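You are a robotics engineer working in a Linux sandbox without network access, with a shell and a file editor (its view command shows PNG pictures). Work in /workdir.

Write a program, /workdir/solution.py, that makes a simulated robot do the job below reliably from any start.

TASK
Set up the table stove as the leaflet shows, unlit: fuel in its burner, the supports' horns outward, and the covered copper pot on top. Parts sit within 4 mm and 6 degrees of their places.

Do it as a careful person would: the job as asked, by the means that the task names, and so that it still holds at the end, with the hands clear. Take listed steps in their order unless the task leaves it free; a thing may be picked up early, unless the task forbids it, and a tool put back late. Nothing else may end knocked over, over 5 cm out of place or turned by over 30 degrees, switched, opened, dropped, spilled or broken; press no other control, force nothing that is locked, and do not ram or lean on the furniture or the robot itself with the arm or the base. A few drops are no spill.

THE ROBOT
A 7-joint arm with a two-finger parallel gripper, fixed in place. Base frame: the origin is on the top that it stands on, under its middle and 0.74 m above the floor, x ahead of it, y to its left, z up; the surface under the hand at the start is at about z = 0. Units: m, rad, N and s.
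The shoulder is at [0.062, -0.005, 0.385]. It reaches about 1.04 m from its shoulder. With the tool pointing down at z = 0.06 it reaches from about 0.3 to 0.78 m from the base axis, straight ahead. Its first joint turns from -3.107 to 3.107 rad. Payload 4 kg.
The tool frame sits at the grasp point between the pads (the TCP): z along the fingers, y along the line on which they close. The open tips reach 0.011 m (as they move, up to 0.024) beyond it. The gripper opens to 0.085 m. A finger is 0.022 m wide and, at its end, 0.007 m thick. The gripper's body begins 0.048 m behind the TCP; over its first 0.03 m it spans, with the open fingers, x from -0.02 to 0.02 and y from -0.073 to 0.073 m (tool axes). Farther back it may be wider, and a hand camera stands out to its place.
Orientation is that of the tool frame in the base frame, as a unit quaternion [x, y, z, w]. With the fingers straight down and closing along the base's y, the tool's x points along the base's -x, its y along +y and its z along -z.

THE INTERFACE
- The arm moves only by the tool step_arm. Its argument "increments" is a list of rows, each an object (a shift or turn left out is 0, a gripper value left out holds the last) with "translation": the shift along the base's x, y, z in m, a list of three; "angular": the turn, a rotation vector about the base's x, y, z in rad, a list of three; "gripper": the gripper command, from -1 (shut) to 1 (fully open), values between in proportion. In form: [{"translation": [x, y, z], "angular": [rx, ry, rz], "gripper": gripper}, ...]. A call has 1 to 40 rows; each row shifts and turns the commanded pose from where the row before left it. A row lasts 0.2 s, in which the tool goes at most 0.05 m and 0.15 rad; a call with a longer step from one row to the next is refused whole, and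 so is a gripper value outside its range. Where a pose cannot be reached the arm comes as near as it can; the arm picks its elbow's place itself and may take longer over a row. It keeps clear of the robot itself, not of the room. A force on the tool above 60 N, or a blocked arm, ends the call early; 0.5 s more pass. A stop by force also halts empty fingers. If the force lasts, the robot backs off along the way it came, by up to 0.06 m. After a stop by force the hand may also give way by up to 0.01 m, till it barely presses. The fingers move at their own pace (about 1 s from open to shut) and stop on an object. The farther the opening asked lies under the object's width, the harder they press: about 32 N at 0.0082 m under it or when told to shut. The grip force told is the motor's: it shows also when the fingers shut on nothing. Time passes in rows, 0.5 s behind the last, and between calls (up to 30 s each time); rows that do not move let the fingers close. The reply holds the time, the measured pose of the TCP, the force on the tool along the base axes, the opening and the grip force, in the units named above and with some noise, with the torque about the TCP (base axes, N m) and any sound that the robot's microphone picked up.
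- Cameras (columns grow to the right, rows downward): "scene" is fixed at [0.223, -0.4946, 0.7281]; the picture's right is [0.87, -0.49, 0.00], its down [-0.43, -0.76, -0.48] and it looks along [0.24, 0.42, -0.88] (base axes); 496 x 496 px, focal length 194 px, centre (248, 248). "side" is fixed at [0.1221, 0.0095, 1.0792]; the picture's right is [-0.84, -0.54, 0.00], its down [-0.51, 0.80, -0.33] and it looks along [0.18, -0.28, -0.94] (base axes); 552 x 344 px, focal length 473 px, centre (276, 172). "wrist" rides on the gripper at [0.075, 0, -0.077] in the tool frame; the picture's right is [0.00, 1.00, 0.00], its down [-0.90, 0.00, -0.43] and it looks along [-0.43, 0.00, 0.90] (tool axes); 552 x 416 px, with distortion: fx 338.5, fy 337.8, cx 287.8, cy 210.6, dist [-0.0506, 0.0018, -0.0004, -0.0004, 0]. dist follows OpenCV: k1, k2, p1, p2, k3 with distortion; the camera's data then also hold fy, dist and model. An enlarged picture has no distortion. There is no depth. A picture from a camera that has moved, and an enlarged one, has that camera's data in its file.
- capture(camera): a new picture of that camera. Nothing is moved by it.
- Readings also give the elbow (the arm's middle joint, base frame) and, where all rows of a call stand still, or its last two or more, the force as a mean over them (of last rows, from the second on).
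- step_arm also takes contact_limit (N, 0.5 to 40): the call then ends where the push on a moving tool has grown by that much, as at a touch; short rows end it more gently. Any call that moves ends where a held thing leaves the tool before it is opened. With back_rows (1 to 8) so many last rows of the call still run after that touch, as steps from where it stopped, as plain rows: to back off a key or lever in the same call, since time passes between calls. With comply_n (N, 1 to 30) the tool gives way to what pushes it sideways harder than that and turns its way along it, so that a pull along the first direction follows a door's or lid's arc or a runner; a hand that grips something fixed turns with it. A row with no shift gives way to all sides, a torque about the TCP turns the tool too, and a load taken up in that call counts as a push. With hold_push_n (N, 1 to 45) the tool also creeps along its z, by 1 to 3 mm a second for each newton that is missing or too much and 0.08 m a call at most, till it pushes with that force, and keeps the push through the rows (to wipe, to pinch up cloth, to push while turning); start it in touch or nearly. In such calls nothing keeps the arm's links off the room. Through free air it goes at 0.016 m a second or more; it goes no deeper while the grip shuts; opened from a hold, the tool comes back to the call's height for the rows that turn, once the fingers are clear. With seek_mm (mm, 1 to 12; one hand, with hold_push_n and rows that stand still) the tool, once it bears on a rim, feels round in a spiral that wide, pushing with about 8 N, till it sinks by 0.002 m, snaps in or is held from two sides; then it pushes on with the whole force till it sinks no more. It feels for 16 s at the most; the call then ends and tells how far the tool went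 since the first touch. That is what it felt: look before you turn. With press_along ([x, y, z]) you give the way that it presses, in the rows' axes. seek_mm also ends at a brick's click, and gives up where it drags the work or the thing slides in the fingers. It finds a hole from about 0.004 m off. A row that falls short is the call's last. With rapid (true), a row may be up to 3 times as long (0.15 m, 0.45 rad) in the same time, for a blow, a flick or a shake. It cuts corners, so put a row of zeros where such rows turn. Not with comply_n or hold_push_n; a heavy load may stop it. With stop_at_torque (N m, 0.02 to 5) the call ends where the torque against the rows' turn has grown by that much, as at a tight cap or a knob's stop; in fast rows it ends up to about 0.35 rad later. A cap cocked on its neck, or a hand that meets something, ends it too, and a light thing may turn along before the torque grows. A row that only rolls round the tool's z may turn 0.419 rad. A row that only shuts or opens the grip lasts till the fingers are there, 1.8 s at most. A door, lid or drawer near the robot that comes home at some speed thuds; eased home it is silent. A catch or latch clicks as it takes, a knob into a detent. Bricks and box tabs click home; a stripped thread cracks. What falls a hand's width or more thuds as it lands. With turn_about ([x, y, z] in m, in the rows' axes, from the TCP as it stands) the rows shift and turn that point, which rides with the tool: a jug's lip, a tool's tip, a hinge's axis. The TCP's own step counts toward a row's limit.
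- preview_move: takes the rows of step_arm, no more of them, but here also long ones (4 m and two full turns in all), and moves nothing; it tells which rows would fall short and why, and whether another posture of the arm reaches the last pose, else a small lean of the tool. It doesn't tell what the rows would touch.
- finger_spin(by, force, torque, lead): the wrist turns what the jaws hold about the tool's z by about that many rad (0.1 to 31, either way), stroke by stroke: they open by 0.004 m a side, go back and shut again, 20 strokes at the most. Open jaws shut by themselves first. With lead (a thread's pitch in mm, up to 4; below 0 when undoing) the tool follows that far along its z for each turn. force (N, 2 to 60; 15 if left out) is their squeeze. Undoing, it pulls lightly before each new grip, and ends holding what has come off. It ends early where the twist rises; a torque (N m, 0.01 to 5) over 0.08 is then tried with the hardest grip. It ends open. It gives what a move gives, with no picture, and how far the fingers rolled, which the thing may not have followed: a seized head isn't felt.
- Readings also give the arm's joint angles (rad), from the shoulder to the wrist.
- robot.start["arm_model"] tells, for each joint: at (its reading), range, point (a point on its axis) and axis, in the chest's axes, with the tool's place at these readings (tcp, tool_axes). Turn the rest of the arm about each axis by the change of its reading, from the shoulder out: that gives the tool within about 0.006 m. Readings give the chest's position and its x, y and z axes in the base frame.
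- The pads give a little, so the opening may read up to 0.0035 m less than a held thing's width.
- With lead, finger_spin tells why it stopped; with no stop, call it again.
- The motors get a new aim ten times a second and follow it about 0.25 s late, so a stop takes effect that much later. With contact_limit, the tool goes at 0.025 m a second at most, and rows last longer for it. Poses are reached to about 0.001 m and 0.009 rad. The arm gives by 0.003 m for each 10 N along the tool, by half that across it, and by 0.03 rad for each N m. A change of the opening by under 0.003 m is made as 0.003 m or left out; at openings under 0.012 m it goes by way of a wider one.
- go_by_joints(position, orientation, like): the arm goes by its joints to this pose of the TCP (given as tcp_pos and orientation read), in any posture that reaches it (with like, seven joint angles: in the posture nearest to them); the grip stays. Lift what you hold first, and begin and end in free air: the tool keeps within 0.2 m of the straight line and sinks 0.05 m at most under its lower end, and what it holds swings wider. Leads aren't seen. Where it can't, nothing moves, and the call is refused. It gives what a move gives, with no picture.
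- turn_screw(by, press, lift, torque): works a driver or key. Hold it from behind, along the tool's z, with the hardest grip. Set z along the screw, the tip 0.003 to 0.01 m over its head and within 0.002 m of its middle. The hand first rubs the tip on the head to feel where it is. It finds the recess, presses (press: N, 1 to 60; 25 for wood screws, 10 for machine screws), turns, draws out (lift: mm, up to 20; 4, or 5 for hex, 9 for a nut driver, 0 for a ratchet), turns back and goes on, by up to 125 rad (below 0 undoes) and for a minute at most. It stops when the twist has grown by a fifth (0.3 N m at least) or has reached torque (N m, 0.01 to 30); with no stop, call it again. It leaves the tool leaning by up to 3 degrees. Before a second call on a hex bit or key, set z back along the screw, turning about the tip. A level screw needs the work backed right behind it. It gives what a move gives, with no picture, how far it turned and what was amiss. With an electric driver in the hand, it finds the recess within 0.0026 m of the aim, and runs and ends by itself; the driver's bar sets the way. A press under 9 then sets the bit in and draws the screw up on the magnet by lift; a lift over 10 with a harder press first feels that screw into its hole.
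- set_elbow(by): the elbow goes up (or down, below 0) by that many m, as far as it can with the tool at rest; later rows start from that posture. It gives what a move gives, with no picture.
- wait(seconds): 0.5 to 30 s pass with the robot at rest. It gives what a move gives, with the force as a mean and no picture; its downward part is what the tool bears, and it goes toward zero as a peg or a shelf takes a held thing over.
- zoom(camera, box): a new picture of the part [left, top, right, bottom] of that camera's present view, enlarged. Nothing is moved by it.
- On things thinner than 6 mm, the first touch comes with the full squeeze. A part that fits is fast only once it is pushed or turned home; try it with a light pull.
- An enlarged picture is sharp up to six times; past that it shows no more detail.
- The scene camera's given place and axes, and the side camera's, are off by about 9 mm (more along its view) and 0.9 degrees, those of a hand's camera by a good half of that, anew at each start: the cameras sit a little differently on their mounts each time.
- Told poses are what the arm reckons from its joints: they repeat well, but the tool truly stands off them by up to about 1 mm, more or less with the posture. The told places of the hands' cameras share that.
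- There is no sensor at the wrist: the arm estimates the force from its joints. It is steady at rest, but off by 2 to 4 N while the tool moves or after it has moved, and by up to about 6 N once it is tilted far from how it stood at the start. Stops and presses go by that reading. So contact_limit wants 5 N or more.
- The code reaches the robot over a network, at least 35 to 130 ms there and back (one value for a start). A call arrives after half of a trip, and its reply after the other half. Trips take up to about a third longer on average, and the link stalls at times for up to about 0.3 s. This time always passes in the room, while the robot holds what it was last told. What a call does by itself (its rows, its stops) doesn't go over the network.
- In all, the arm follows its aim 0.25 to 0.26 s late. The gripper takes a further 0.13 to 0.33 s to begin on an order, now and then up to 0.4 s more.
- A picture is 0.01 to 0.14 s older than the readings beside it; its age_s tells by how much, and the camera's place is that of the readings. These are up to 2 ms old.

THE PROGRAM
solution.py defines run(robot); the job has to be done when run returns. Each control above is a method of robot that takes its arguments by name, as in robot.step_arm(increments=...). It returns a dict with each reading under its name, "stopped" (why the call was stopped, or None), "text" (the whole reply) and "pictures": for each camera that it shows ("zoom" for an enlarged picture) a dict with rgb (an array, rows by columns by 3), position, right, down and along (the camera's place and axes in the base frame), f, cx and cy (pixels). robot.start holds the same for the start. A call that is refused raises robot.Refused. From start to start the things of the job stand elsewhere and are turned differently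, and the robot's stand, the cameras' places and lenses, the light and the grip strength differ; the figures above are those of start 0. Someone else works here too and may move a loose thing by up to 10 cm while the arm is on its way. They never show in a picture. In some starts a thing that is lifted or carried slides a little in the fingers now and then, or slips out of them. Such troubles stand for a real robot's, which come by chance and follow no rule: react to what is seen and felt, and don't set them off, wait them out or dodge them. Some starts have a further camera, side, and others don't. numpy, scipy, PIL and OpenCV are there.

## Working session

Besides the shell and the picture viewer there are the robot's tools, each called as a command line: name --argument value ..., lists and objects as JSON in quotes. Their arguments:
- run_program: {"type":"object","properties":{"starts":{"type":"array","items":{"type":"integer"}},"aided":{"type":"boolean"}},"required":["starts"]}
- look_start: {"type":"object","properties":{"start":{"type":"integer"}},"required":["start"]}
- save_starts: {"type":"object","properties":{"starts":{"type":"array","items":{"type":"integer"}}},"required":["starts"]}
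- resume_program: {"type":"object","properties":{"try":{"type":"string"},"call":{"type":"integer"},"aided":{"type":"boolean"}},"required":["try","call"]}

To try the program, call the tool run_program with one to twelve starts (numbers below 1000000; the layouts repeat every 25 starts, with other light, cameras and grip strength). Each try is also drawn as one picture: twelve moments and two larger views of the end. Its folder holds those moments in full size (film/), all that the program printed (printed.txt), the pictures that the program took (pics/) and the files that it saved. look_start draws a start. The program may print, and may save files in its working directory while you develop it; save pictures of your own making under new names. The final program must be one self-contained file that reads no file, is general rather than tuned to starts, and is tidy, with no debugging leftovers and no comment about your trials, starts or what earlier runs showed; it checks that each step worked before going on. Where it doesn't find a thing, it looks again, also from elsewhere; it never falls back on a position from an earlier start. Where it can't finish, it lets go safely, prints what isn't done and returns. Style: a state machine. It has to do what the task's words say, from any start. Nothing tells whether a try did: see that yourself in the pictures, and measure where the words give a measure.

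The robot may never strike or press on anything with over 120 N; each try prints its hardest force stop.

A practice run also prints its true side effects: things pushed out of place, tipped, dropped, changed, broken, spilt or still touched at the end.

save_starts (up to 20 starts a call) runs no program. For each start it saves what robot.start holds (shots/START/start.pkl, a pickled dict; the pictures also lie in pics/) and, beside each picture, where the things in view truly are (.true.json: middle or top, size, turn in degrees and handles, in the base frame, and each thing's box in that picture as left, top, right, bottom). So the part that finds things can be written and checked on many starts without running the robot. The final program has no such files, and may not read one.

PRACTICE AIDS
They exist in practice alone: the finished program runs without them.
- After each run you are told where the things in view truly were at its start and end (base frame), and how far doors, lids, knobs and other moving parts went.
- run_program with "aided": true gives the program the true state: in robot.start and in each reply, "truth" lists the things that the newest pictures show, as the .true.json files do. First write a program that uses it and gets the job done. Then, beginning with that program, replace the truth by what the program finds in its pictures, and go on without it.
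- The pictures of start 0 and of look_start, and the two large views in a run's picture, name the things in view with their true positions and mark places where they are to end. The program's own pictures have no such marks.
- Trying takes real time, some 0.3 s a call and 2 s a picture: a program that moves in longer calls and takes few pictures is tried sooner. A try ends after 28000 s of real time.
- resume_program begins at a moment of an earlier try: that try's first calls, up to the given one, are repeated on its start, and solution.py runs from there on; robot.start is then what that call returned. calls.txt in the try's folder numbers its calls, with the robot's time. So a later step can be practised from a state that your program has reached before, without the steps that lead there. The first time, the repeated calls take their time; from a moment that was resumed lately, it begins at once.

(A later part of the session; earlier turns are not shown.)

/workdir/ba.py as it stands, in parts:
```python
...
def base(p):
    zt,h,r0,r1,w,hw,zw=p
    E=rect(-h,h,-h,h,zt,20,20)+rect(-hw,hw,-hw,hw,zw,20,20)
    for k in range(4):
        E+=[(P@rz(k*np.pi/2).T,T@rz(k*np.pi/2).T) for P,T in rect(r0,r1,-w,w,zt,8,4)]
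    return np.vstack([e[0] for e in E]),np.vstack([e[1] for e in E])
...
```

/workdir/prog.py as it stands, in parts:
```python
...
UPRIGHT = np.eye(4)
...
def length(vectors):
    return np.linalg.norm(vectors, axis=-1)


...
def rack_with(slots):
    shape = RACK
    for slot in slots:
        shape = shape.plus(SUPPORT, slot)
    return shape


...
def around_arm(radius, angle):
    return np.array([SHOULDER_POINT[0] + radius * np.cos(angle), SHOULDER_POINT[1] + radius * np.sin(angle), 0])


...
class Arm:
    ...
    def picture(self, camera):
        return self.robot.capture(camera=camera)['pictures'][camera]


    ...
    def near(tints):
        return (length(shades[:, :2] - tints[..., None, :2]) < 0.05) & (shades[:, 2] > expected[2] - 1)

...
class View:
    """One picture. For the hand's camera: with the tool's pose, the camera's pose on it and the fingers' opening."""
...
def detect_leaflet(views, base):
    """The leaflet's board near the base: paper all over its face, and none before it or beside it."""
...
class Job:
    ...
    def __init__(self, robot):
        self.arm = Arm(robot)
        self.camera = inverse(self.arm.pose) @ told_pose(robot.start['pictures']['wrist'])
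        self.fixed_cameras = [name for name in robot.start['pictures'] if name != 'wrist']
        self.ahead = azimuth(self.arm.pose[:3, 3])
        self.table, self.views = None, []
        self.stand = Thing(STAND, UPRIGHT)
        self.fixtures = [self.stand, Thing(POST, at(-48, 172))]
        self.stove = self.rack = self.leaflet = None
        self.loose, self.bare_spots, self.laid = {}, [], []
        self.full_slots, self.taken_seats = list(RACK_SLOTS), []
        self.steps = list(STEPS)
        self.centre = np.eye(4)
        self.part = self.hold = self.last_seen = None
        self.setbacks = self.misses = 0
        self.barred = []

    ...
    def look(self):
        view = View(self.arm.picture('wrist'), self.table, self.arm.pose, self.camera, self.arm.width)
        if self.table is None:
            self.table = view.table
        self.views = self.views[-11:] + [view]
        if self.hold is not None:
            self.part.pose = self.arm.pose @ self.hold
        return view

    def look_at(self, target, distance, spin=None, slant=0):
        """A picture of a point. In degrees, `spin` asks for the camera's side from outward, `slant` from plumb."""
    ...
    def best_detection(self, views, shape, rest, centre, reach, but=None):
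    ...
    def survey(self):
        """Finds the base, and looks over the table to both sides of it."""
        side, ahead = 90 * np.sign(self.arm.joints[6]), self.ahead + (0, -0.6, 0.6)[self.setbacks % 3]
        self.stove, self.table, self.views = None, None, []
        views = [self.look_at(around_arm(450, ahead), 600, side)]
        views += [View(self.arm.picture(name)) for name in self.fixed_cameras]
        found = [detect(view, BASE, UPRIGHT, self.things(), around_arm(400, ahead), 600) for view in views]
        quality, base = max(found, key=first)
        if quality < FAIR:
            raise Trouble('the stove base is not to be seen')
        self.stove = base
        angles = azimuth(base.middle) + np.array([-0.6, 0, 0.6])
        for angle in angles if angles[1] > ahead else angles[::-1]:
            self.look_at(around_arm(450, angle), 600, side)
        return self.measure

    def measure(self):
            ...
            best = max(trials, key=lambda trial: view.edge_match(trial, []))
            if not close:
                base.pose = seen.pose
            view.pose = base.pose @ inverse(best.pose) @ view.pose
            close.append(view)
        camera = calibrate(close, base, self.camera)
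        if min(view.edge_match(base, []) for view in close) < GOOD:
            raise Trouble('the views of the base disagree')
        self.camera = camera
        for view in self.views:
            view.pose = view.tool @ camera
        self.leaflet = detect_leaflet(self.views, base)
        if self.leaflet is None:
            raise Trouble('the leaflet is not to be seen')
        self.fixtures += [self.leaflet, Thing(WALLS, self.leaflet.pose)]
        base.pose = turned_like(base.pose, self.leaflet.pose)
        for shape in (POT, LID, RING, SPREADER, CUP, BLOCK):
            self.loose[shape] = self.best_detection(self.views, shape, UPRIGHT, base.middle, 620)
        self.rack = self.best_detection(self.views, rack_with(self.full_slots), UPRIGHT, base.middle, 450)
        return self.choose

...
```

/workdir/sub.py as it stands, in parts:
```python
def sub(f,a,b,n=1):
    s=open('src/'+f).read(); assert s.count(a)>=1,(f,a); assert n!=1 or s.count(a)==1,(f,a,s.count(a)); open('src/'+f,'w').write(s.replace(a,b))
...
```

```bash
cd /workdir && cmp solution.py final_028.py && ls -la --time-style=full-iso runs/030_start621 runs/030_start621/pics | tail -50; cat runs/030_start621/calls.txt | tr '\n' ';'; echo; echo printed:; cat runs/030_start621/printed.txt; ls -ld --time-style=full-iso runs/030_start6*; ps aux | head -30; free -m; nproc
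```

```text
total 1000
drwxr-xr-x   4 agent agent   4096 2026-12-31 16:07:34.331450088 +0000 .
drwxr-xr-x 176 agent agent   4096 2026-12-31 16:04:51.248145220 +0000 ..
-rw-r--r--   1 agent agent    666 1970-01-01 00:00:00.000000000 +0000 calls.txt
drwxr-xr-x   2 agent agent   4096 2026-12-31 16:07:34.315450087 +0000 film
-rw-r--r--   1 agent agent 905732 1970-01-01 00:00:00.000000000 +0000 film.png
drwxr-xr-x   2 agent agent   4096 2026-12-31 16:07:16.062059309 +0000 pics
-rw-r--r--   1 agent agent      0 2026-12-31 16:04:51.279777697 +0000 printed.txt
-rw-r--r--   1 agent agent  94141 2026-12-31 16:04:50.959920690 +0000 solution.py

runs/030_start621/pics:
total 5068
drwxr-xr-x 2 agent agent   4096 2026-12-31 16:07:16.062059309 +0000 .
drwxr-xr-x 4 agent agent   4096 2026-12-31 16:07:34.331450088 +0000 ..
-rw-r--r-- 1 agent agent    196 1970-01-01 00:00:00.000000000 +0000 000_scene.json
-rw-r--r-- 1 agent agent 389456 1970-01-01 00:00:00.000000000 +0000 000_scene.png
-rw-r--r-- 1 agent agent    199 1970-01-01 00:00:00.000000000 +0000 000_side.json
-rw-r--r-- 1 agent agent 259754 1970-01-01 00:00:00.000000000 +0000 000_side.png
-rw-r--r-- 1 agent agent    273 1970-01-01 00:00:00.000000000 +0000 000_wrist.json
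-rw-r--r-- 1 agent agent 267701 1970-01-01 00:00:00.000000000 +0000 000_wrist.png
-rw-r--r-- 1 agent agent    279 1970-01-01 00:00:00.000000000 +0000 002_wrist.json
-rw-r--r-- 1 agent agent 286044 1970-01-01 00:00:00.000000000 +0000 002_wrist.png
-rw-r--r-- 1 agent agent    197 1970-01-01 00:00:00.000000000 +0000 003_scene.json
-rw-r--r-- 1 agent agent 390137 1970-01-01 00:00:00.000000000 +0000 003_scene.png
-rw-r--r-- 1 agent agent    199 1970-01-01 00:00:00.000000000 +0000 004_side.json
-rw-r--r-- 1 agent agent 255722 1970-01-01 00:00:00.000000000 +0000 004_side.png
-rw-r--r-- 1 agent agent    277 1970-01-01 00:00:00.000000000 +0000 006_wrist.json
-rw-r--r-- 1 agent agent 290919 1970-01-01 00:00:00.000000000 +0000 006_wrist.png
-rw-r--r-- 1 agent agent    276 1970-01-01 00:00:00.000000000 +0000 009_wrist.json
-rw-r--r-- 1 agent agent 297658 1970-01-01 00:00:00.000000000 +0000 009_wrist.png
-rw-r--r-- 1 agent agent    276 1970-01-01 00:00:00.000000000 +0000 011_wrist.json
-rw-r--r-- 1 agent agent 261059 1970-01-01 00:00:00.000000000 +0000 011_wrist.png
-rw-r--r-- 1 agent agent    276 1970-01-01 00:00:00.000000000 +0000 014_wrist.json
-rw-r--r-- 1 agent agent 273934 1970-01-01 00:00:00.000000000 +0000 014_wrist.png
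-rw-r--r-- 1 agent agent    276 1970-01-01 00:00:00.000000000 +0000 017_wrist.json
-rw-r--r-- 1 agent agent 267476 1970-01-01 00:00:00.000000000 +0000 017_wrist.png
-rw-r--r-- 1 agent agent    277 1970-01-01 00:00:00.000000000 +0000 021_wrist.json
-rw-r--r-- 1 agent agent 274625 1970-01-01 00:00:00.000000000 +0000 021_wrist.png
-rw-r--r-- 1 agent agent    283 1970-01-01 00:00:00.000000000 +0000 024_wrist.json
-rw-r--r-- 1 agent agent 269981 1970-01-01 00:00:00.000000000 +0000 024_wrist.png
-rw-r--r-- 1 agent agent    283 1970-01-01 00:00:00.000000000 +0000 029_wrist.json
-rw-r--r-- 1 agent agent 251888 1970-01-01 00:00:00.000000000 +0000 029_wrist.png
-rw-r--r-- 1 agent agent    283 1970-01-01 00:00:00.000000000 +0000 033_wrist.json
-rw-r--r-- 1 agent agent 249249 1970-01-01 00:00:00.000000000 +0000 033_wrist.png
-rw-r--r-- 1 agent agent    283 1970-01-01 00:00:00.000000000 +0000 036_wrist.json
-rw-r--r-- 1 agent agent 251398 1970-01-01 00:00:00.000000000 +0000 036_wrist.png
-rw-r--r-- 1 agent agent    281 1970-01-01 00:00:00.000000000 +0000 040_wrist.json
-rw-r--r-- 1 agent agent 266921 1970-01-01 00:00:00.000000000 +0000 040_wrist.png
-rw-r--r-- 1 agent agent    284 1970-01-01 00:00:00.000000000 +0000 042_wrist.json
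-rw-r--r-- 1 agent agent 263490 1970-01-01 00:00:00.000000000 +0000 042_wrist.png
1 2.9 s go_by_joints;2 3.0 s capture;3 3.2 s capture;4 3.4 s capture;5 6.1 s go_by_joints;6 6.2 s capture;7 8.8 s go_by_joints;8 8.9 s capture;9 11.4 s go_by_joints;10 11.5 s capture;11 14.7 s go_by_joints;12 14.8 s capture;13 21.2 s go_by_joints;14 21.3 s capture;15 26.4 s go_by_joints;16 30.7 s go_by_joints;17 30.9 s capture;18 35.9 s go_by_joints;19 36.0 s capture;20 53.7 s step_arm;21 56.0 s go_by_joints;22 56.9 s go_by_joints;23 57.0 s capture;24 58.2 s step_arm;25 61.0 s step_arm;26 61.1 s capture;27 63.2 s step_arm;28 64.6 s step_arm;29 64.7 s capture;30 66.0 s go_by_joints;31 68.0 s go_by_joints;32 68.1 s capture;33 69.8 s step_arm;34 69.9 s capture;
printed:
drwxr-xr-x 4 agent agent 4096 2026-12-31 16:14:42.007470533 +0000 runs/030_start612
drwxr-xr-x 4 agent agent 4096 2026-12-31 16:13:57.647715477 +0000 runs/030_start613
drwxr-xr-x 4 agent agent 4096 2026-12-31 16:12:54.875465412 +0000 runs/030_start614
drwxr-xr-x 4 agent agent 4096 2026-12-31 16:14:40.315470452 +0000 runs/030_start615
drwxr-xr-x 4 agent agent 4096 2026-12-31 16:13:49.827468039 +0000 runs/030_start616
drwxr-xr-x 4 agent agent 4096 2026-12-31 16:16:19.215475180 +0000 runs/030_start617
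drwxr-xr-x 4 agent agent 4096 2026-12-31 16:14:21.143469536 +0000 runs/030_start618
drwxr-xr-x 4 agent agent 4096 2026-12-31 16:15:42.079473405 +0000 runs/030_start619
drwxr-xr-x 4 agent agent 4096 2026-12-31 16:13:47.555467930 +0000 runs/030_start620
drwxr-xr-x 4 agent agent 4096 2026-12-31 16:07:34.331450088 +0000 runs/030_start621
drwxr-xr-x 4 agent agent 4096 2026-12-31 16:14:45.895470719 +0000 runs/030_start622
drwxr-xr-x 4 agent agent 4096 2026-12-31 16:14:16.251469302 +0000 runs/030_start623
USER       PID %CPU %MEM    VSZ   RSS TTY      STAT START   TIME COMMAND
root         1  0.4  0.3  66152 14280 ?        S<Ll 01:41   3:39 /process_api --firecracker-init --addr 0.0.0.0:2024 --max-ws-buffer-size 32768 --block-local-connections --log-vsock-port 5002 --control-vsock-port 5001 --listen-vsock-port 2024 --tcp-readiness-only --auth-required
root         2  0.0  0.0      0     0 ?        S    01:41   0:00 [kthreadd]
root         3  0.0  0.0      0     0 ?        S    01:41   0:00 [pool_workqueue_release]
root         4  0.0  0.0      0     0 ?        I<   01:41   0:00 [kworker/R-rcu_gp]
root         5  0.0  0.0      0     0 ?        I<   01:41   0:00 [kworker/R-sync_wq]
root         6  0.0  0.0      0     0 ?        I<   01:41   0:00 [kworker/R-kvfree_rcu_reclaim]
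root         7  0.0  0.0      0     0 ?        I<   01:41   0:00 [kworker/R-slub_flushwq]
root         8  0.0  0.0      0     0 ?        I<   01:41   0:00 [kworker/R-netns]
root        10  0.0  0.0      0     0 ?        I<   01:41   0:00 [kworker/0:0H-kblockd]
root        13  0.0  0.0      0     0 ?        I<   01:41   0:00 [kworker/R-mm_percpu_wq]
root        14  0.0  0.0      0     0 ?        S    01:41   0:00 [ksoftirqd/0]
root        15  0.0  0.0      0     0 ?        I    01:41   0:06 [rcu_preempt]
root        16  0.0  0.0      0     0 ?        S    01:41   0:00 [rcu_exp_par_gp_kthread_worker/0]
root        17  0.0  0.0      0     0 ?        S    01:41   0:00 [rcu_exp_gp_kthread_worker]
root        18  0.0  0.0      0     0 ?        S    01:41   0:00 [migration/0]
root        19  0.0  0.0      0     0 ?        I<   01:41   0:00 [kworker/R-vmap_drain]
root        20  0.0  0.0      0     0 ?        I<   01:41   0:00 [kworker/R-vmap_drain_helpers]
root        21  0.0  0.0      0     0 ?        S    01:41   0:00 [cpuhp/0]
root        22  0.0  0.0      0     0 ?        S    01:41   0:00 [cpuhp/1]
root        23  0.0  0.0      0     0 ?        S    01:41   0:00 [migration/1]
root        24  0.0  0.0      0     0 ?        S    01:41   0:00 [ksoftirqd/1]
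root        26  0.0  0.0      0     0 ?        I<   01:41   0:00 [kworker/1:0H-kblockd]
root        27  0.0  0.0      0     0 ?        S    01:41   0:00 [kdevtmpfs]
root        28  0.0  0.0      0     0 ?        I<   01:41   0:00 [kworker/R-inet_frag_wq]
root        29  0.0  0.0      0     0 ?        I    01:41   0:00 [rcu_tasks_kthread]
root        30  0.0  0.0      0     0 ?        I    01:41   0:00 [rcu_tasks_rude_kthread]
root        31  0.0  0.0      0     0 ?        I<   01:41   0:00 [kworker/R-cgroup_pidlist_destroy]
root        32  0.0  0.0      0     0 ?        S    01:41   0:00 [kauditd]
root        33  0.0  0.0      0     0 ?        S<   01:41   0:00 [pr/ttyS0]
               total        used        free      shared  buff/cache   available
Mem:            3984         322        3711          13         149        3661
Swap:              0           0           0
2
```

```bash
cd /workdir && ls runs/*/log.pkl | tail -8; cat src/d_vision.py | sed -n 1,300p
```

```text
runs/023_start409/log.pkl
runs/023_start410/log.pkl
runs/026_start530/log.pkl
runs/026_start531/log.pkl
runs/027_start535/log.pkl
runs/027_start537/log.pkl
runs/027_start539/log.pkl
runs/027_start547/log.pkl


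# ---------------------------------------------------------------- pictures

# Each material's shades as (middle, spread) of log(red / green), log(blue / green) and log(green), less the table's.
SHADES = {
    'table': [((0.0, 0.0, -0.1), (0.06, 0.07, 0.9))],
    'paper': [((0.14, 0.08, 0.2), (0.07, 0.09, 0.7))],
    'steel': [((0.14, 0.11, 0.1), (0.09, 0.11, 1.2)), ((0.06, 0.17, 0.1), (0.07, 0.1, 1.1))],
    'iron': [((0.17, 0.05, -0.85), (0.08, 0.1, 0.75)), ((0.18, -0.1, -1.5), (0.2, 0.24, 0.55)),
             ((0.08, 0.12, -0.7), (0.07, 0.08, 0.4))],
    'pink': [((0.57, 0.22, -0.3), (0.2, 0.15, 1.2))],
    'brass': [((0.35, -1.0, -0.6), (0.22, 0.6, 1.6))],
    'copper': [((0.59, -0.29, -0.5), (0.13, 0.15, 1.1)), ((0.85, -0.55, -1.3), (0.33, 0.35, 0.9))],
    'beech': [((0.39, -0.25, -0.55), (0.1, 0.17, 1.1))],
    'walnut': [((0.41, -0.05, -0.85), (0.16, 0.16, 0.55))],
}
# How well a thing matches a picture.
CLEAR, SURE, GOOD, LIKELY, FAIR, POOR, FAINT = 0.8, 0.7, 0.55, 0.45, 0.35, 0.25, 0.18
TABLE_GREEN = (-0.13, -0.15, 4.8)
RAY_STEPS = np.concatenate([np.arange(1, 40, 1.5), 40 * 1.05 ** np.arange(44)])


def shades_of(rgb):
    logs = np.log(rgb + 4)
    return np.stack([logs[..., 0] - logs[..., 1], logs[..., 2] - logs[..., 1], logs[..., 1]], -1)


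def table_shade(rgb, known):
    """The table's shade: the picture's commonest like the known one or, in light of any warmth, its greenest."""
    shades = shades_of(cv2.blur(rgb, (5, 5)))[::5, ::5].reshape(-1, 3)
    warmth, green = np.array(list(itertools.product(np.linspace(-1, 1, 25), np.linspace(-1, 1, 11)))).T
    if known is None:
        expected, spans, odds = np.float32(TABLE_GREEN), (0.36, 0.125), np.exp(2 * green - 3 * warmth ** 2)
    else:
        expected, spans, odds = known, (0.06, 0.05), np.exp(-2 * green ** 2 - 2 * warmth ** 2)

    def near(tints):
        return (length(shades[:, :2] - tints[..., None, :2]) < 0.05) & (shades[:, 2] > expected[2] - 1)

    groups = near(expected[:2] + np.outer(warmth, [1, -1]) * spans[0] - np.outer(green, [1, 1]) * spans[1])
    best = groups[np.argmax(groups.sum(1) * odds)]
    return np.median(shades[near(np.median(shades[best], 0))], 0) if best.mean() > 0.05 else expected


def told_pose(picture):
    axes = np.stack([picture[name] for name in ('right', 'down', 'along')], 1)
    return at(*np.multiply(picture['position'], 1000)) @ turn(*Rotation.from_matrix(axes).as_rotvec())


class View:
    """One picture. For the hand's camera: with the tool's pose, the camera's pose on it and the fingers' opening."""

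    def __init__(self, picture, table=None, tool=None, camera=None, width=OPEN):
        self.rgb = cv2.GaussianBlur(picture['rgb'].astype(np.float32), (0, 0), 0.7)
        self.size = np.array(self.rgb.shape[1::-1])
        self.focal = np.array([picture['f'], picture.get('fy', picture['f'])])
        self.centre = np.array([picture['cx'], picture['cy']]) - 0.5
        self.bend = picture.get('dist', np.zeros(5))
        self.pose = told_pose(picture) if tool is None else tool @ camera
        self.tool, self.width = tool, width
        self.table = table_shade(self.rgb, table)
        self.grain = max(float(np.median(length(self.rgb[:, 1:] - self.rgb[:, :-1]))), 1.1)
        self.heed = np.ones(self.rgb.shape[:2], np.float32)
        self.bare = self.heed.copy()
        self.maps = {}

    @property
    def eye(self):
        return self.pose[:3, 3]

    def pixels(self, points, pose=None):
        seen = apply(inverse(self.pose if pose is None else pose), points)
        depth = np.maximum(seen[..., 2], 1)
        x, y = np.clip(seen[..., 0] / depth, -1.6, 1.6), np.clip(seen[..., 1] / depth, -1.6, 1.6)
        k1, k2, p1, p2, _ = self.bend
        square = x * x + y * y
        gain = 1 + square * (k1 + k2 * square) + 2 * (p2 * x + p1 * y)
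        return np.stack([x * gain + p2 * square, y * gain + p1 * square], -1) * self.focal + self.centre

    def frames(self, pixels):
        return ((pixels >= 3) & (pixels < self.size - 4)).all(-1)

    def in_line(self, point, height):
        """The point at this height that the picture shows at the same place."""
        return point + (self.eye - point) * (height - point[2]) / (self.eye[2] - point[2])

    def pixel_size(self, point):
        return length(point - self.eye) / self.focal[0]

    def shows(self, points, things):
        """Which points lie in the picture, hidden neither by these things nor by the fingers."""
        shown = self.frames(self.pixels(points))
        start = points[shown]
        way, far = unit(self.eye - start), length(self.eye - start)
        free = np.ones(len(start), bool)
        for thing in things:
            foot = np.clip(((thing.middle - start) * way).sum(1), 0, far)
            near = np.flatnonzero(free & (length(start + foot[:, None] * way - thing.middle) < thing.shape.reach + 2))
            steps = RAY_STEPS[RAY_STEPS < foot[near].max(initial=0) + thing.shape.reach]
            steps = np.minimum(steps, far[near, None] - 40)
            gaps = thing.distance(start[near, None] + way[near, None] * steps[..., None])
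            free[near] = (gaps > np.minimum(0.04 * steps, 1.5) - 0.35).all(1)
        if self.tool is not None:
            steps = np.minimum(np.arange(45, 140, 3), far[:, None])
            rays = apply(inverse(self.tool), self.eye - way[:, None] * steps[..., None])
            free &= finger_distance(rays, self.width).min(1, initial=np.inf) > 1.5
        shown[shown] = free
        return shown

    def within(self, points, margin=0):
        """Which pixels lie within the outline of these points."""
        outline = cv2.convexHull(self.pixels(points).round().astype(np.int32))
        mask = np.zeros(self.heed.shape, np.uint8)
        cv2.fillConvexPoly(mask, outline, 1)
        return cv2.polylines(mask, [outline], True, 1, 2 * margin + 1) > 0

    def muting(self, things, *covers):
        """A copy of the view that pays no heed to these things, where the covers leave them in sight."""
        view = copy.copy(self)
        view.heed, view.bare = self.heed.copy(), self.bare.copy()
        view.maps = {key: image for key, image in self.maps.items() if key in SHADES}
        for thing in things:
            for solid in thing.shape.solids:
                view.bare[self.within(apply(thing.pose, solid.corners(10)))] = 0
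            points, normals, _ = self.edge_points(thing, [*covers, *(other for other in things if other is not thing)])
            reach = normals[:, ::-1] * [1, -1] * 3 * max(1, thing.shape.radius / 60)
            lines = np.stack([self.pixels(points) - reach, self.pixels(points) + reach], 1)
            cv2.polylines(view.heed, lines.round().astype(np.int32), False, 0, 4)
            for hole in thing.shape.holes:
                cv2.fillConvexPoly(view.heed, self.pixels(apply(thing.pose, hole)).round().astype(np.int32), 0)
        return view

    def sample(self, image, pixels):
        pixels = pixels.astype(np.float32)
        if not pixels.size:
            return np.zeros(pixels.shape[:-1] + image.shape[2:])
        return cv2.remap(image, pixels[..., 0], pixels[..., 1], cv2.INTER_LINEAR, borderMode=cv2.BORDER_REPLICATE)

    def likeness(self, material):
        """How much each pixel looks like the material, from 0 to 1."""
        if material not in self.maps:
            shades = shades_of(cv2.GaussianBlur(self.rgb, (0, 0), 0.8)) - self.table
            apart = np.min([(((shades - np.float32(middle)) / np.float32(spread)) ** 2).sum(-1)
                            for middle, spread in SHADES[material]], 0)
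            self.maps[material] = 1 / (1 + np.minimum(apart, 100) ** 3)
        return self.maps[material]

    def edginess(self, slack):
        """How clear an edge lies within `slack` pixels of each pixel, for eight directions laid side by side."""
        if slack not in self.maps:
            across, down = (cv2.Sobel(self.rgb, -1, dx, dy, scale=1 / 8) for dx, dy in ((1, 0), (0, 1)))
            slopes = np.array([length(across * np.float32(np.cos(a)) + down * np.float32(np.sin(a)))
                               for a in np.arange(8) * np.pi / 8])
            clear = np.maximum(slopes - 1.5 * np.roll(slopes, 4, 0), 0) / (slopes + 2 * self.grain) * self.heed
            layers = [cv2.dilate(layer, np.ones((slack + 1, slack + 1), np.uint8)) for layer in clear]
            self.maps[slack] = np.hstack([cv2.GaussianBlur(layer, (0, 0), slack / 2) for layer in layers])
        return self.maps[slack]

    def novelty(self, material, ground, fixtures):
        """How much each pixel looks like the rim of a new thing of this material, on the ground or on a muted thing."""
        slope = np.hypot(*(length(cv2.Sobel(self.rgb, -1, dx, dy, scale=1 / 8)) for dx, dy in ((1, 0), (0, 1))))
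        colour = np.maximum(cv2.erode(self.likeness(material), np.ones((2, 2))), 0.15 * self.bare)
        fingers = [apply(self.tool, box_points(low, high, 50) * [1, side, 1])
                   for low, high in finger_boxes(self.width) for side in (1, -1)]
        hidden = [self.within(points, 5) for points in fingers + [fixture.corners for fixture in fixtures]]
        rims = np.clip(slope / self.grain / 2 - 1, 0, 1) * self.heed * cv2.dilate(colour, np.ones((6, 6)))
        return rims * self.within(ground) * ~np.any(hidden, 0)

    def edge_points(self, thing, others):
        """Visible points on a thing's edges: their places, their normals in the picture and their weights."""
        step = 5 * max(1, thing.shape.radius / 60) * self.pixel_size(thing.middle)
        edges = carry_edges(thing.pose, thing.shape.edges(apply(inverse(thing.pose), self.eye), step))
        edges = edges[self.shows(edges[:, :3], [thing, *others])]
        along = self.pixels(edges[:, :3] + edges[:, 3:] / 2) - self.pixels(edges[:, :3] - edges[:, 3:] / 2)
        heed = np.maximum(self.sample(self.heed, self.pixels(edges[:, None, :3]))[:, 0], 0.25)
        return edges[:, :3], unit(along)[:, ::-1] * [1, -1], np.minimum(length(along) / 5, 1) * heed

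    def edge_scores(self, pixels, normals, weights, slack):
        """For each of several placings of a thing's edge points, how much of an edge lies near them."""
        layer = np.round(np.arctan2(normals[:, 1], normals[:, 0]) / (np.pi / 8)) % 8
        edges = self.sample(self.edginess(slack), pixels + layer[:, None] * [self.size[0], 0]) * self.frames(pixels)
        return edges @ weights / (weights.sum() + 3)

    def match(self, points, normals, window):
        """For each edge point the likeliest edge in the picture along its normal: how far off, and how surely one."""
        steps = np.arange(-window - 1, window + 1.01, 0.5)
        line = self.pixels(points)[:, None] + steps[:, None] * normals[:, None]
        along = (normals[:, ::-1] * [1, -1])[:, None]
        profile = sum(self.sample(self.rgb, line + k * along) for k in (-2, -1, 0, 1, 2)) / 5
        slope = length(profile[:, 2:] - profile[:, :-2])
        before, here, after, steps = slope[:, :-2], slope[:, 1:-1], slope[:, 2:], steps[2:-2]
        peaks = (here > before) & (here >= after) & (self.sample(self.heed, line[:, 2:-2]) > 0.5)
        appeal = np.sqrt(here) * np.exp(-0.5 * (steps / (0.6 * window)) ** 2) * peaks
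        best = np.arange(len(points)), appeal.argmax(1)
        fraction = (before[best] - after[best]) / np.minimum(before[best] - 2 * here[best] + after[best], -1e-6)
        sureness = np.clip(here[best] / self.grain / 2 - 0.5, 0, 1) * (appeal[best] > 0)
        return steps[best[1]] + 0.25 * np.clip(fraction, -1, 1), sureness

    def correspondences(self, thing, others, window):
        points, normals, weights = self.edge_points(thing, others)
        away, sureness = self.match(points, normals, window)
        return points, normals, self.pixels(points) + away[:, None] * normals, weights * sureness

    def patches(self, thing, others):
        """Visible points on a thing's faces, by material, and on the ground close round it."""
        groups = [(material, apply(thing.pose, skin)) for material, skin in thing.shape.skins]
        groups = [(material, points[thing.distance(points + 2 * unit(self.eye - points)) > 1])
                  for material, points in groups]
        corners = apply(thing.pose, thing.shape.outline)
        ground = corners + unit((corners - thing.middle) * [1, 1, 0]) * max(5, thing.shape.reach / 8)
        ground[:, 2] = corners[:, 2].min() + 0.5
        groups.append((None, ground))
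        shown = self.shows(np.vstack([points for _, points in groups]), [thing, *others])
        shown = np.split(shown, np.cumsum([len(points) for _, points in groups]))
        return [(material, points[mask]) for (material, points), mask in zip(groups, shown)]

    def colour_match(self, thing, others, shifts=np.zeros((1, 3))):
        """For each shift of the thing: how far its faces have their colour, and how far the ground round it has."""
        *faces, (_, ground) = self.patches(thing, others)
        inside = np.hstack([self.sample(self.likeness(material), self.pixels(points + shifts[:, None]))
                            for material, points in faces])
        around = self.pixels(ground + shifts[:, None])
        outside = self.sample(self.likeness(thing.shape.material), around) * self.sample(self.bare, around)
        return inside.sum(1) / (inside.shape[1] + 3), outside.sum(1) / (outside.shape[1] + 3)

    def edge_match(self, thing, others):
        """The share of a thing's visible edges that the picture has."""
        points, normals, weights = self.edge_points(thing, others)
        away, sureness = self.match(points, normals, 2.5)
        return (weights * sureness / (1 + (away / 1.2) ** 4)).sum() / (weights.sum() + 3)

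    def share_in_sight(self, thing, others):
        corners = apply(thing.pose, thing.shape.outline)
        return self.shows(corners + [0, 0, 1], others).mean()


# ---------------------------------------------------------------- fitting shapes to pictures

def robust_solve(misses, weights, start, spread, scale):
    """The parameters, in units of their expected `spread` about zero, that make the misses (pixels) small."""
    spread, scaled = np.asarray(spread, float), np.array(start, float)
    free = np.flatnonzero(spread)
    for _ in range(4):
        miss = misses(scaled * spread)
        slopes = np.stack([(misses((scaled + 1e-3 * np.eye(len(spread))[k]) * spread) - miss) / 1e-3 for k in free], 1)
        trust = weights / (1 + (miss / scale) ** 2) ** 2 / (4 * scale ** 2)
        scaled[free] -= np.linalg.solve(slopes.T @ (slopes * trust[:, None]) + np.eye(len(free)),
                                        slopes.T @ (miss * trust) + scaled[free])
    return scaled


def fit(views, thing, others, pivot, spread, windows=(6, 4, 2.5, 2)):
    """Moves a thing, in the axes of `pivot` and by about `spread`, till its edges lie on those in the views."""
    own, scaled = inverse(pivot) @ thing.pose, np.zeros(6)
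    for window in windows:
        found = [view.correspondences(thing, others, window) for view in views]
        local = [apply(own @ inverse(thing.pose), points) for points, *_ in found]

        def misses(six):
            moved = pivot @ offset(six)
            return np.concatenate([((view.pixels(apply(moved, points)) - goals) * normals).sum(1)
                                   for view, points, (_, normals, goals, _) in zip(views, local, found)])

        scaled = robust_solve(misses, np.concatenate([f[3] for f in found]), scaled, spread, window / 3)
        thing.pose = pivot @ offset(scaled * spread) @ own
    return thing


def fit_stove(view, shape, pose, others):
    return fit([view], Thing(shape, pose), others, pose @ at(z=PLATE_TOP), [2, 2, 1, 0.004, 0.004, 0.01])


def calibrate(views, base, camera):
    """Refines the camera's pose on the hand and the base's place together, by views from several sides."""
    spread = np.array([5, 5, 15, 0.01, 0.01, 0.01, 10, 10, 0, 0, 0, 0.1])
    begun, scaled = base.pose, np.zeros(12)
    for window in (3, 2.5, 2, 2):
        found = [view.correspondences(base, [], window) for view in views]
        local = [apply(inverse(base.pose), points) for points, *_ in found]

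        def misses(both):
            mounted, place = camera @ offset(both[:6]), begun @ offset(both[6:])
            return np.concatenate([((view.pixels(apply(place, points), view.tool @ mounted) - goals) * normals).sum(1)
                                   for view, points, (_, normals, goals, _) in zip(views, local, found)])

        for scale in (8, 3, window / 3):
            scaled = robust_solve(misses, np.concatenate([f[3] for f in found]), scaled, spread, scale)
        base.pose = begun @ offset((scaled * spread)[6:])
        for view in views:
            view.pose = view.tool @ camera @ offset((scaled * spread)[:6])
    return camera @ offset((scaled * spread)[:6])


def square_grid(half, step):
    steps = np.arange(-int(half / step), int(half / step) + 1) * step
    return np.stack(np.broadcast_arrays(steps[:, None], steps, 0.0), -1)


def peaks(appeal, spots, apart, least, count):
```

```bash
cd /workdir && sed -n 300,545p src/d_vision.py; sed -n 1,20p src/a_geometry.py; grep -n "cache" src/*.py
```

```text
def peaks(appeal, spots, apart, least, count):
    found = []
    while len(found) < count and appeal.max() > least:
        found.append(spots[np.unravel_index(appeal.argmax(), appeal.shape)])
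        appeal = np.where(length(spots - found[-1]) < apart, 0, appeal)
    return found


def candidates(view, thing, centre, reach, count):
    """The spots within reach of the centre where a patch of the thing's colour and size lies, best first."""
    shape, cell = thing.shape, max(thing.shape.reach / 12, 3)
    faces = apply(thing.pose, shape.skins[0][1]) - thing.middle * [1, 1, 0]
    faces = faces[thing.distance(faces + thing.middle * [1, 1, 0] + [0, 0, 2]) > 1]
    radii = length(square_grid(1.25 * shape.reach + 2 * cell, cell))
    inner = np.histogram(length(faces[:, :2]), np.arange(0, radii.max() + 2 * cell, cell))[0]
    inner = cv2.blur((inner / (np.arange(len(inner)) + 0.5))[(radii / cell).astype(int)], (2, 2))
    outer = 1.0 * ((inner < 0.05 * inner.max()) & (radii < 1.25 * length(faces[:, :2]).max() + 2 * cell))
    spots = square_grid(reach + shape.reach, cell) + [*centre[:2], faces[:, 2].mean()]
    pixels = view.pixels(spots)
    colour = np.where(view.frames(pixels), view.sample(view.likeness(shape.material), pixels), 0.2)
    appeal = cv2.filter2D(colour, -1, inner / inner.sum() - outer / outer.sum())
    appeal[length(spots[..., :2] - centre[:2]) > reach] = 0
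    return peaks(appeal, spots, 0.7 * shape.reach, 0.15, count)


def suspects(view, novelty, shape, centre, reach):
    """The spots, a little above the table, round which the view shows most that is new, over the size of the shape."""
    spots = square_grid(reach, 2) + [*centre[:2], 10]
    pixels = view.pixels(spots)
    appeal = cv2.GaussianBlur(view.sample(novelty, pixels) * view.frames(pixels), (0, 0), 0.3 * shape.reach)
    appeal[appeal < cv2.dilate(appeal, np.ones((5, 5)))] = 0
    return peaks(appeal, spots, shape.reach, max(0.015, 0.4 * appeal.max()), 3)


def guesses(view, thing, others, spot, leeway, count):
    """The likeliest turns and places of a thing that rests as it does now, within `leeway` of the spot."""
    shape = thing.shape
    step = max(shape.reach / 12, 1.5 * view.pixel_size(spot))
    shifts = square_grid(leeway, step).reshape(-1, 3)
    slack = 2 if step < 3 * view.pixel_size(spot) else 4
    period = shape.period if abs(thing.pose[2, 2]) > 0.99 else 2 * np.pi
    turns = np.arange(0, period + 1e-6, 1.5 * step / shape.reach)
    found = []
    for angle in turns:
        trial = Thing(shape, at(*spot) @ turn(z=angle) @ at(*-thing.middle[:2]) @ thing.pose)
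        points, normals, weights = view.edge_points(trial, others)
        inside, outside = view.colour_match(trial, others, shifts)
        scores = view.edge_scores(view.pixels(points + shifts[:, None]), normals, weights, slack) + inside - outside
        found.append((scores.max(), angle, at(*shifts[scores.argmax()]) @ trial.pose))
    best = []
    for _, angle, pose in sorted(found, key=first, reverse=True):
        if len(best) < count and all(abs(wrap((angle - other) * 2 * np.pi / period)) > 1 for other, _ in best):
            best.append((angle, pose))
    return [pose for _, pose in best]


def distinct(rated, count, distance, angle):
    """The best of some rated poses, none of them much like another."""
    best = []
    for _, pose in sorted(rated, key=first, reverse=True):
        if len(best) < count and not any(alike(pose, other, distance, angle) for other in best):
            best.append(pose)
    return best


def slipped_poses(view, thing, others, grip, sags):
    """The likeliest poses of a thing that may have slid down and swung between the pads, whose axes `grip` gives."""
    points, normals, weights = view.edge_points(thing, others)
    points, normals, weights = (values[::len(points) // 90 + 1] for values in (points, normals, weights))
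    shifts = np.array(list(itertools.product([0], (-1, 0, 1), np.arange(-6, 19, 1.0))))
    found = []
    for swing, sag in itertools.product(np.arange(-33, 34, 1.5) * DEG, sags):
        turned = turn(sag, swing) @ inverse(grip)
        pixels = view.pixels(apply(grip, apply(turned, points) + shifts[:, None]))
        scores = view.edge_scores(pixels, normals, weights, 4)
        found += [(scores[k], grip @ at(*shifts[k]) @ turned @ thing.pose) for k in np.argsort(-scores)[:4]]
    return distinct(found, 8, 2, 2.5 * DEG)


def tumbled_poses(views, shape, others, spot):
    """The likeliest poses of a thing that may lean any way near the spot, by all the views together."""
    heights = np.outer(np.arange(9, 75, 3), [0, 0, 1])
    middles = (square_grid(45, 3)[..., None, :] + heights).reshape(-1, 3) + spot * [1, 1, 0]
    middles = middles[np.min([other.distance(middles) for other in others], 0) > 1]
    centre, cells, found = middles.mean(0), [], []
    for view in views:
        shifts = np.round((view.pixels(middles) - view.pixels(centre)) / 4) * 4
        shifts, index = np.unique(shifts, axis=0, return_inverse=True)
        cells.append((view, shifts[:, None], index.ravel(), view.likeness(shape.material) * view.heed))
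    for lean in np.arange(7.5, 90, 15) * DEG:
        for direction, roll in itertools.product(circle(np.sin(lean), 0, 0.26)[:, :3], np.arange(0, 180, 15) * DEG):
            trial = Thing(shape, at(*centre) @ turn(*lean * unit(direction)) @ turn(z=roll) @ at(*-shape.middle))
            scores = 0
            for view, shifts, index, colour in cells:
                points, normals, weights = view.edge_points(trial, [])
                faces = view.pixels(apply(trial.pose, shape.skins[0][1][::4]))
                scores = scores + (view.edge_scores(view.pixels(points[::2]) + shifts, normals[::2], weights[::2], 6)
                                   + 0.5 * view.sample(colour, faces + shifts).mean(1))[index]
            found.append((scores.max(), at(*middles[scores.argmax()] - centre) @ trial.pose))
    return distinct(found, 14, 12, 25 * DEG)


def fit_held(view, part, others, pads, by_wall):
    """Corrects the pose of a part between the pads. It counts as slid or swung only where that is plain to see."""
    grip = pads @ turn(y=np.arctan2(-pads[2, 0], -pads[2, 2]))
    seating = np.array([0.3, 0.8, 0.3, 0.02, 0, 0.02])

    def refined(pose, spread):
        thing = fit([view], Thing(part.shape, pose), others, grip, spread, (5, 3, 2))
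        return view.edge_match(thing, others), thing.pose

    kept, pose = refined(part.pose, seating)
    trials = [pose, pose @ HALF_TURN] if part.shape is SUPPORT else [pose]
    if kept < CLEAR:
        sags = np.arange(-3, 4, 1.5) * DEG if by_wall else [0]
        trials += slipped_poses(view, Thing(part.shape, pose), others, grip, sags)
    slid, moved = max((refined(trial, seating + [0, 0, 1, 0, 0.03, 0]) for trial in trials), key=first)
    part.pose = moved if slid > kept + 0.1 else pose
    fit_held.log = kept, slid, moved  # DEV
    return max(kept, slid)


def find_handles(view, pot, others):
    """Turns the pot about its axis to where the view shows its handles. Tells whether it does show them."""
    core = np.vstack([handle.core(4) for handle in POT.solids[1:]])
    poses = [pot.pose @ turn(z=angle * DEG) for angle in range(-90, 90)]
    points = np.array([apply(pose, core) for pose in poses])
    shown = view.shows(points.reshape(-1, 3), [Thing(POT_BODY, pot.pose), *others]).reshape(points.shape[:2])
    brass = view.sample(view.likeness('brass'), view.pixels(points))
    scores = ((brass - 0.5 * brass[shown].mean() - 0.25) * shown).mean(1) if shown.any() else np.zeros(len(poses))
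    scores = sum(np.roll(scores, k) for k in (-2, -1, -1, 0, 0, 0, 1, 1, 2)) / 9
    find_handles.log = scores  # DEV
    if scores.max() > 0.08:
        pot.pose = poses[scores.argmax()]
    return scores.max() > 0.08


def settle(view, thing, others, leeway=6.0):
    """Slides and turns a resting thing onto its edges in the view. Tells how well it then matches, from 0 to 1."""
    widest = np.clip(leeway / view.pixel_size(thing.middle), 3, 14)
    is_round = thing.shape is POT or thing.shape.period == 0 and abs(thing.pose[2, 2]) > 0.99
    turning = 0 if is_round else leeway / thing.shape.reach
    fit([view], thing, others, at(*thing.middle), [leeway, leeway, 0, 0, 0, turning], np.geomspace(widest, 2, 4))
    if thing.shape is POT:
        find_handles(view, thing, others)
    return agreement(view, thing, others)


def agreement(view, thing, others):
    inside, _ = view.colour_match(thing, others)
    return view.edge_match(thing, others) * min(1.5 * inside[0], 1)


def examine(view, shape, rest, others, spots, leeway):
    """Looks near the spots for a shape that rests in this way, at any turn. Gives the best match, and the thing."""
    best = 0, None
    for spot in spots:
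        for pose in guesses(view, Thing(shape, rest), others, spot * [1, 1, 0], leeway * shape.reach, 2):
            thing = Thing(shape, pose)
            quality = settle(view, thing, others, max(shape.reach / 12, 3))
            quality *= min(view.share_in_sight(thing, others) / 0.6, 1)
            if quality > best[0]:
                best = quality, thing
        if best[0] > SURE:
            break
    return best


def detect(view, shape, rest, others, centre, reach):
    return examine(view, shape, rest, others, candidates(view, Thing(shape, rest), centre, reach, 3), 0.4)


def is_counted(thing, others):
    """Whether the thing stands where one of its kind is known to stand as a part of another thing."""
    return any(length(apply(other.pose @ solid.pose, thing.shape.middle) - thing.middle) < 12 for other in others
               for solid in other.shape.solids if isinstance(solid, Moved) and solid.solid is thing.shape.solids[0])


def locate(views, sightings, others):
    """Fits what single views suggest to them all: resting as it was seen or, if that is plainly better, leaning.

    Gives how well each trial matches, and the thing.
    """

    def refined(thing, leaning, windows=(9, 6, 4, 2.5, 2)):
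        spread = [8, 8, 10, 0.25, 0.25, 0.15] if leaning else [6, 6, 0, 0, 0, 0.15]
        if leaning and thing.shape.reach > 60:
            windows = (22, 16, 12, 9) + windows
        trial = fit(views, Thing(thing.shape, thing.pose), others, at(*thing.middle), spread, windows)
        in_slot = trial.shape is SUPPORT and trial.pose[2, 2] > 0.97
        corners = apply(trial.pose, trial.shape.corners[trial.shape.corners[:, 2] > 15]) if in_slot else trial.corners
        gap = min(trial.bottom, *(other.distance(corners).min() for other in others))
        doubt = 0.07 * leaning + 0.03 * max(abs(gap) - 2, 0) + 0.3 * is_counted(trial, others)
        weights = [view.share_in_sight(trial, others) + 0.2 for view in views]
        return np.average([agreement(view, trial, others) for view in views], weights=weights) - doubt, trial, leaning

    def tipped(view, thing, axes, lift=0):
        pose = at(*thing.middle) @ axes @ at(*-thing.middle) @ thing.pose
        height = thing.middle[2] + thing.bottom - Thing(thing.shape, pose).bottom + lift
        return Thing(thing.shape, at(*view.in_line(thing.middle, height) - thing.middle) @ pose)

    found = [refined(thing, False) for _, _, thing in sightings]
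    if max(found, key=first)[0] < SURE:
        leans = [(turn(*0.35 * direction), 0) for direction in circle(1, 0, 1)[:, :3]] + [(UPRIGHT, 0), (UPRIGHT, 20)]
        found += [refined(tipped(view, thing, *lean), True) for _, view, thing in sightings[:4] for lean in leans]
    quality, best, _ = max(found, key=first)
    if best.shape is SUPPORT:
        if quality < GOOD:
            tumbled = tumbled_poses(views[1:], SUPPORT, others, best.middle)
            found += [refined(Thing(SUPPORT, pose), True) for pose in tumbled]
        for _, best, leaning in sorted(found, key=first, reverse=True)[:1 if quality > GOOD else 6]:
            flipped = [tipped(views[0], best, turn(*np.pi * axis)) for axis in best.pose[:3, :3].T]
            found += [refined(thing, leaning, (6, 4, 2.5, 2)) for thing in flipped]
    return [entry[:2] for entry in found]


def detect_leaflet(views, base):
    """The leaflet's board near the base: paper all over its face, and none before it or beside it."""
    foot, top = np.insert(LEAFLET.solids[0].outline[[0, 2]], 1, 0, 1)
    face = [foot + (top - foot) * up + (0, y, 0)
            for up in (0.03, 0.2, 0.45, 0.7, 0.97) for y in np.linspace(-202, 202, 7)]
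    around = [foot + (-10, y, 0) for y in np.linspace(-200, 200, 14)]
    around += [foot + (top - foot) * up + (0, y, 0) for up in np.linspace(0, 0.9, 7) for y in (-220, 220)]
    points = np.array(face + around)
    worth = np.repeat([(1, -2), (-1, 0.1)], [len(face), len(around)], 0)

    def best_of(origin, turns, shifts, blur):
        images = [cv2.blur(np.dstack([view.likeness('paper'), view.likeness('table')]), (blur, blur)) for view in views]
        found = []
        for angle in turns:
            axes, scores = origin @ turn(z=angle), 0
            for view, image in zip(views, images):
                pixels = view.pixels(apply(axes, points + shifts[:, None]))
                scores = scores + ((view.sample(image, pixels) * worth).sum(-1) * view.frames(pixels)).sum(-1)
            scores = np.where(apply(axes, shifts) @ axes[:3, 0] > 400, scores, 0)
            found.append((scores.max(), axes @ at(*shifts[scores.argmax()])))
        return max(found, key=first)

    behind = square_grid(200, 15).reshape(-1, 3) * [1, 2, 0] + [360, 0, 0]
    _, pose = best_of(base.pose, np.arange(0, 360, 5) * DEG, behind, 15)
    _, pose = best_of(pose, np.arange(-8, 9, 2) * DEG, square_grid(40, 4).reshape(-1, 3) * [1, 3, 0], 7)
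    score, pose = best_of(pose, np.arange(-2, 3) * DEG, square_grid(12, 3).reshape(-1, 3), 5)
    return Thing(LEAFLET, pose) if score > 10 else None
"""Sets up the table stove: fuel cup, fuel, flame spreader, supports, trivet ring, pot and lid.

Parts are found by fitting their known shapes to the wrist camera's pictures, on the table, in the
hand and in place. Lengths are in mm, angles in rad, and poses are 4 x 4 matrices in the base frame.
"""
import copy
import dataclasses
import functools
import itertools
import operator

import cv2
import numpy as np
from scipy.spatial.transform import Rotation

DEG = np.pi / 180
UPRIGHT = np.eye(4)
first = operator.itemgetter(0)


src/c_hand.py:40:@functools.lru_cache(maxsize=None)
```

```bash
cd /workdir && grep -n "\.views" src/*.py devtail.py && cat sub.py && python - <<'E'
from sub import *
sub('d_vision.py', """    def near(tints):
        return (length(shades[:, :2] - tints[..., None, :2]) < 0.05) & (shades[:, 2] > expected[2] - 1)

    groups = near(expected[:2] + np.outer(warmth, [1, -1]) * spans[0] - np.outer(green, [1, 1]) * spans[1])
""", """    def near(tint):
        return (length(shades[:, :2] - tint[:2]) < 0.05) & (shades[:, 2] > expected[2] - 1)

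    tints = expected[:2] + np.outer(warmth, [1, -1]) * spans[0] - np.outer(green, [1, 1]) * spans[1]
    groups = np.array([near(tint) for tint in tints])
""")
sub('d_vision.py', '''        """How clear an edge lies within `slack` pixels of each pixel, for eight directions laid side by side."""''',
 '''        """How clear an edge lies within `slack` pixels of each pixel, from 0 to 255; eight directions side by side."""''')
sub('d_vision.py', """            clear = np.maximum(slopes - 1.5 * np.roll(slopes, 4, 0), 0) / (slopes + 2 * self.grain) * self.heed
            layers = [cv2.dilate(layer, np.ones((slack + 1, slack + 1), np.uint8)) for layer in clear]
            self.maps[slack] = np.hstack([cv2.GaussianBlur(layer, (0, 0), slack / 2) for layer in layers])
""", """            layers = []
            for slope, crosswise in zip(slopes, np.roll(slopes, 4, 0)):
                clear = np.maximum(slope - 1.5 * crosswise, 0) / (slope + 2 * self.grain) * self.heed
                clear = cv2.GaussianBlur(cv2.dilate(clear, np.ones((slack + 1, slack + 1), np.uint8)), (0, 0), slack / 2)
                layers.append(cv2.convertScaleAbs(clear, alpha=255))
            self.maps[slack] = np.hstack(layers)
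""".replace("""                clear = cv2.GaussianBlur(cv2.dilate(clear, np.ones((slack + 1, slack + 1), np.uint8)), (0, 0), slack / 2)
                layers.append(cv2.convertScaleAbs(clear, alpha=255))
""", """                nearby = cv2.dilate(clear, np.ones((slack + 1, slack + 1), np.uint8))
                layers.append(cv2.convertScaleAbs(cv2.GaussianBlur(nearby, (0, 0), slack / 2), alpha=255))
"""))
sub('d_vision.py', "        return edges @ weights / (weights.sum() + 3)", "        return edges @ weights / (weights.sum() + 3) / 255")
sub('f_job.py', "        self.table, self.views = None, []\n", "        self.table, self.overviews = None, []\n")
sub('f_job.py', "        self.views = self.views[-11:] + [view]\n", "        self.views = [view]  # DEV\n")
sub('f_job.py', """        self.stove, self.table, self.views = None, None, []
        views = [self.look_at(around_arm(450, ahead), 600, side)]
        views += [View(self.arm.picture(name)) for name in self.fixed_cameras]
""", """        self.stove = self.table = None
        self.overviews = [self.look_at(around_arm(450, ahead), 600, side)]
        views = self.overviews + [View(self.arm.picture(name)) for name in self.fixed_cameras]
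""")
sub('f_job.py', "            self.look_at(around_arm(450, angle), 600, side)\n", "            self.overviews.append(self.look_at(around_arm(450, angle), 600, side))\n")
sub('f_job.py', """        self.camera = camera
        for view in self.views:
            view.pose = view.tool @ camera
        self.leaflet = detect_leaflet(self.views, base)
""", """        self.camera, views, self.overviews = camera, self.overviews + close, []
        for view in views:
            view.pose = view.tool @ camera
        self.leaflet = detect_leaflet(views, base)
""")
sub('f_job.py', "self.best_detection(self.views, shape, UPRIGHT, base.middle, 620)", "self.best_detection(views, shape, UPRIGHT, base.middle, 620)")
sub('f_job.py', "self.best_detection(self.views, rack_with(self.full_slots), UPRIGHT, base.middle, 450)", "self.best_detection(views, rack_with(self.full_slots), UPRIGHT, base.middle, 450)")
E
grep -n "edginess" src/*.py; ./build.sh; grep -v '# DEV$' prog.py > cand.py; for r in 026_start530 027_start537; do for f in final_028.py cand.py; do echo == $r $f; python t_mem.py $r $f 2>&1 | tail -14; done; done
```

```text
src/f_job.py:16:        self.table, self.views = None, []
src/f_job.py:162:        self.views = self.views[-11:] + [view]
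src/f_job.py:373:        self.stove, self.table, self.views = None, None, []
src/f_job.py:408:        for view in self.views:
src/f_job.py:410:        self.leaflet = detect_leaflet(self.views, base)
src/f_job.py:416:            self.loose[shape] = self.best_detection(self.views, shape, UPRIGHT, base.middle, 620)
src/f_job.py:417:        self.rack = self.best_detection(self.views, rack_with(self.full_slots), UPRIGHT, base.middle, 450)
def sub(f,a,b,n=1):
    s=open('src/'+f).read(); assert s.count(a)>=1,(f,a); assert n!=1 or s.count(a)==1,(f,a,s.count(a)); open('src/'+f,'w').write(s.replace(a,b))
def between(f,a,b,new):
    s=open('src/'+f).read(); i=s.index(a); j=s.index(b,i); open('src/'+f,'w').write(s[:i]+new+s[j:])
src/d_vision.py:150:    def edginess(self, slack):
src/d_vision.py:186:        edges = self.sample(self.edginess(slack), pixels + layer[:, None] * [self.size[0], 0]) * self.frames(pixels)
== 026_start530 final_028.py
1 go_by_joints [54, 99, 110]
3 capture [61, 107, 220]
4 capture [71, 117, 243]
7 go_by_joints [159, 207, 285]
18 go_by_joints [179, 228, 306]
20 step_arm [236, 285, 319]
24 step_arm [255, 304, 382]
30 go_by_joints [275, 324, 402]
60 step_arm [214, 264, 403]
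after import [54, 98, 110]
ends Diverged('108 capture step_arm')
end 108 [147, 196, 403] cpu 33 worst goal difference 0.00000
== 026_start530 cand.py
1 go_by_joints [54, 99, 110]
5 go_by_joints [99, 148, 149]
16 go_by_joints [116, 165, 165]
18 go_by_joints [125, 174, 174]
20 step_arm [57, 106, 251]
60 step_arm [86, 136, 251]
after import [54, 98, 110]
ends Diverged('108 capture step_arm')
end 108 [75, 124, 251] cpu 30 worst goal difference 0.00000
== 027_start537 final_028.py
4 capture [71, 117, 243]
7 go_by_joints [141, 190, 268]
9 go_by_joints [161, 210, 288]
18 go_by_joints [180, 229, 307]
20 step_arm [242, 291, 322]
24 step_arm [242, 291, 369]
27 step_arm [261, 310, 388]
60 step_arm [215, 264, 389]
120 step_arm [168, 218, 389]
180 capture [180, 230, 389]
240 capture [122, 171, 389]
after import [54, 98, 110]
ends Diverged('255 step_arm capture')
end 255 [91, 140, 389] cpu 53 worst goal difference 0.00000
== 027_start537 cand.py
1 go_by_joints [54, 99, 110]
5 go_by_joints [95, 144, 147]
14 go_by_joints [92, 141, 163]
18 go_by_joints [124, 173, 173]
20 step_arm [80, 129, 253]
60 step_arm [90, 139, 253]
120 step_arm [90, 140, 253]
180 capture [95, 144, 253]
240 capture [112, 162, 253]
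after import [54, 98, 110]
ends Diverged('255 step_arm capture')
end 255 [112, 162, 253] cpu 49 worst goal difference 0.00000
```

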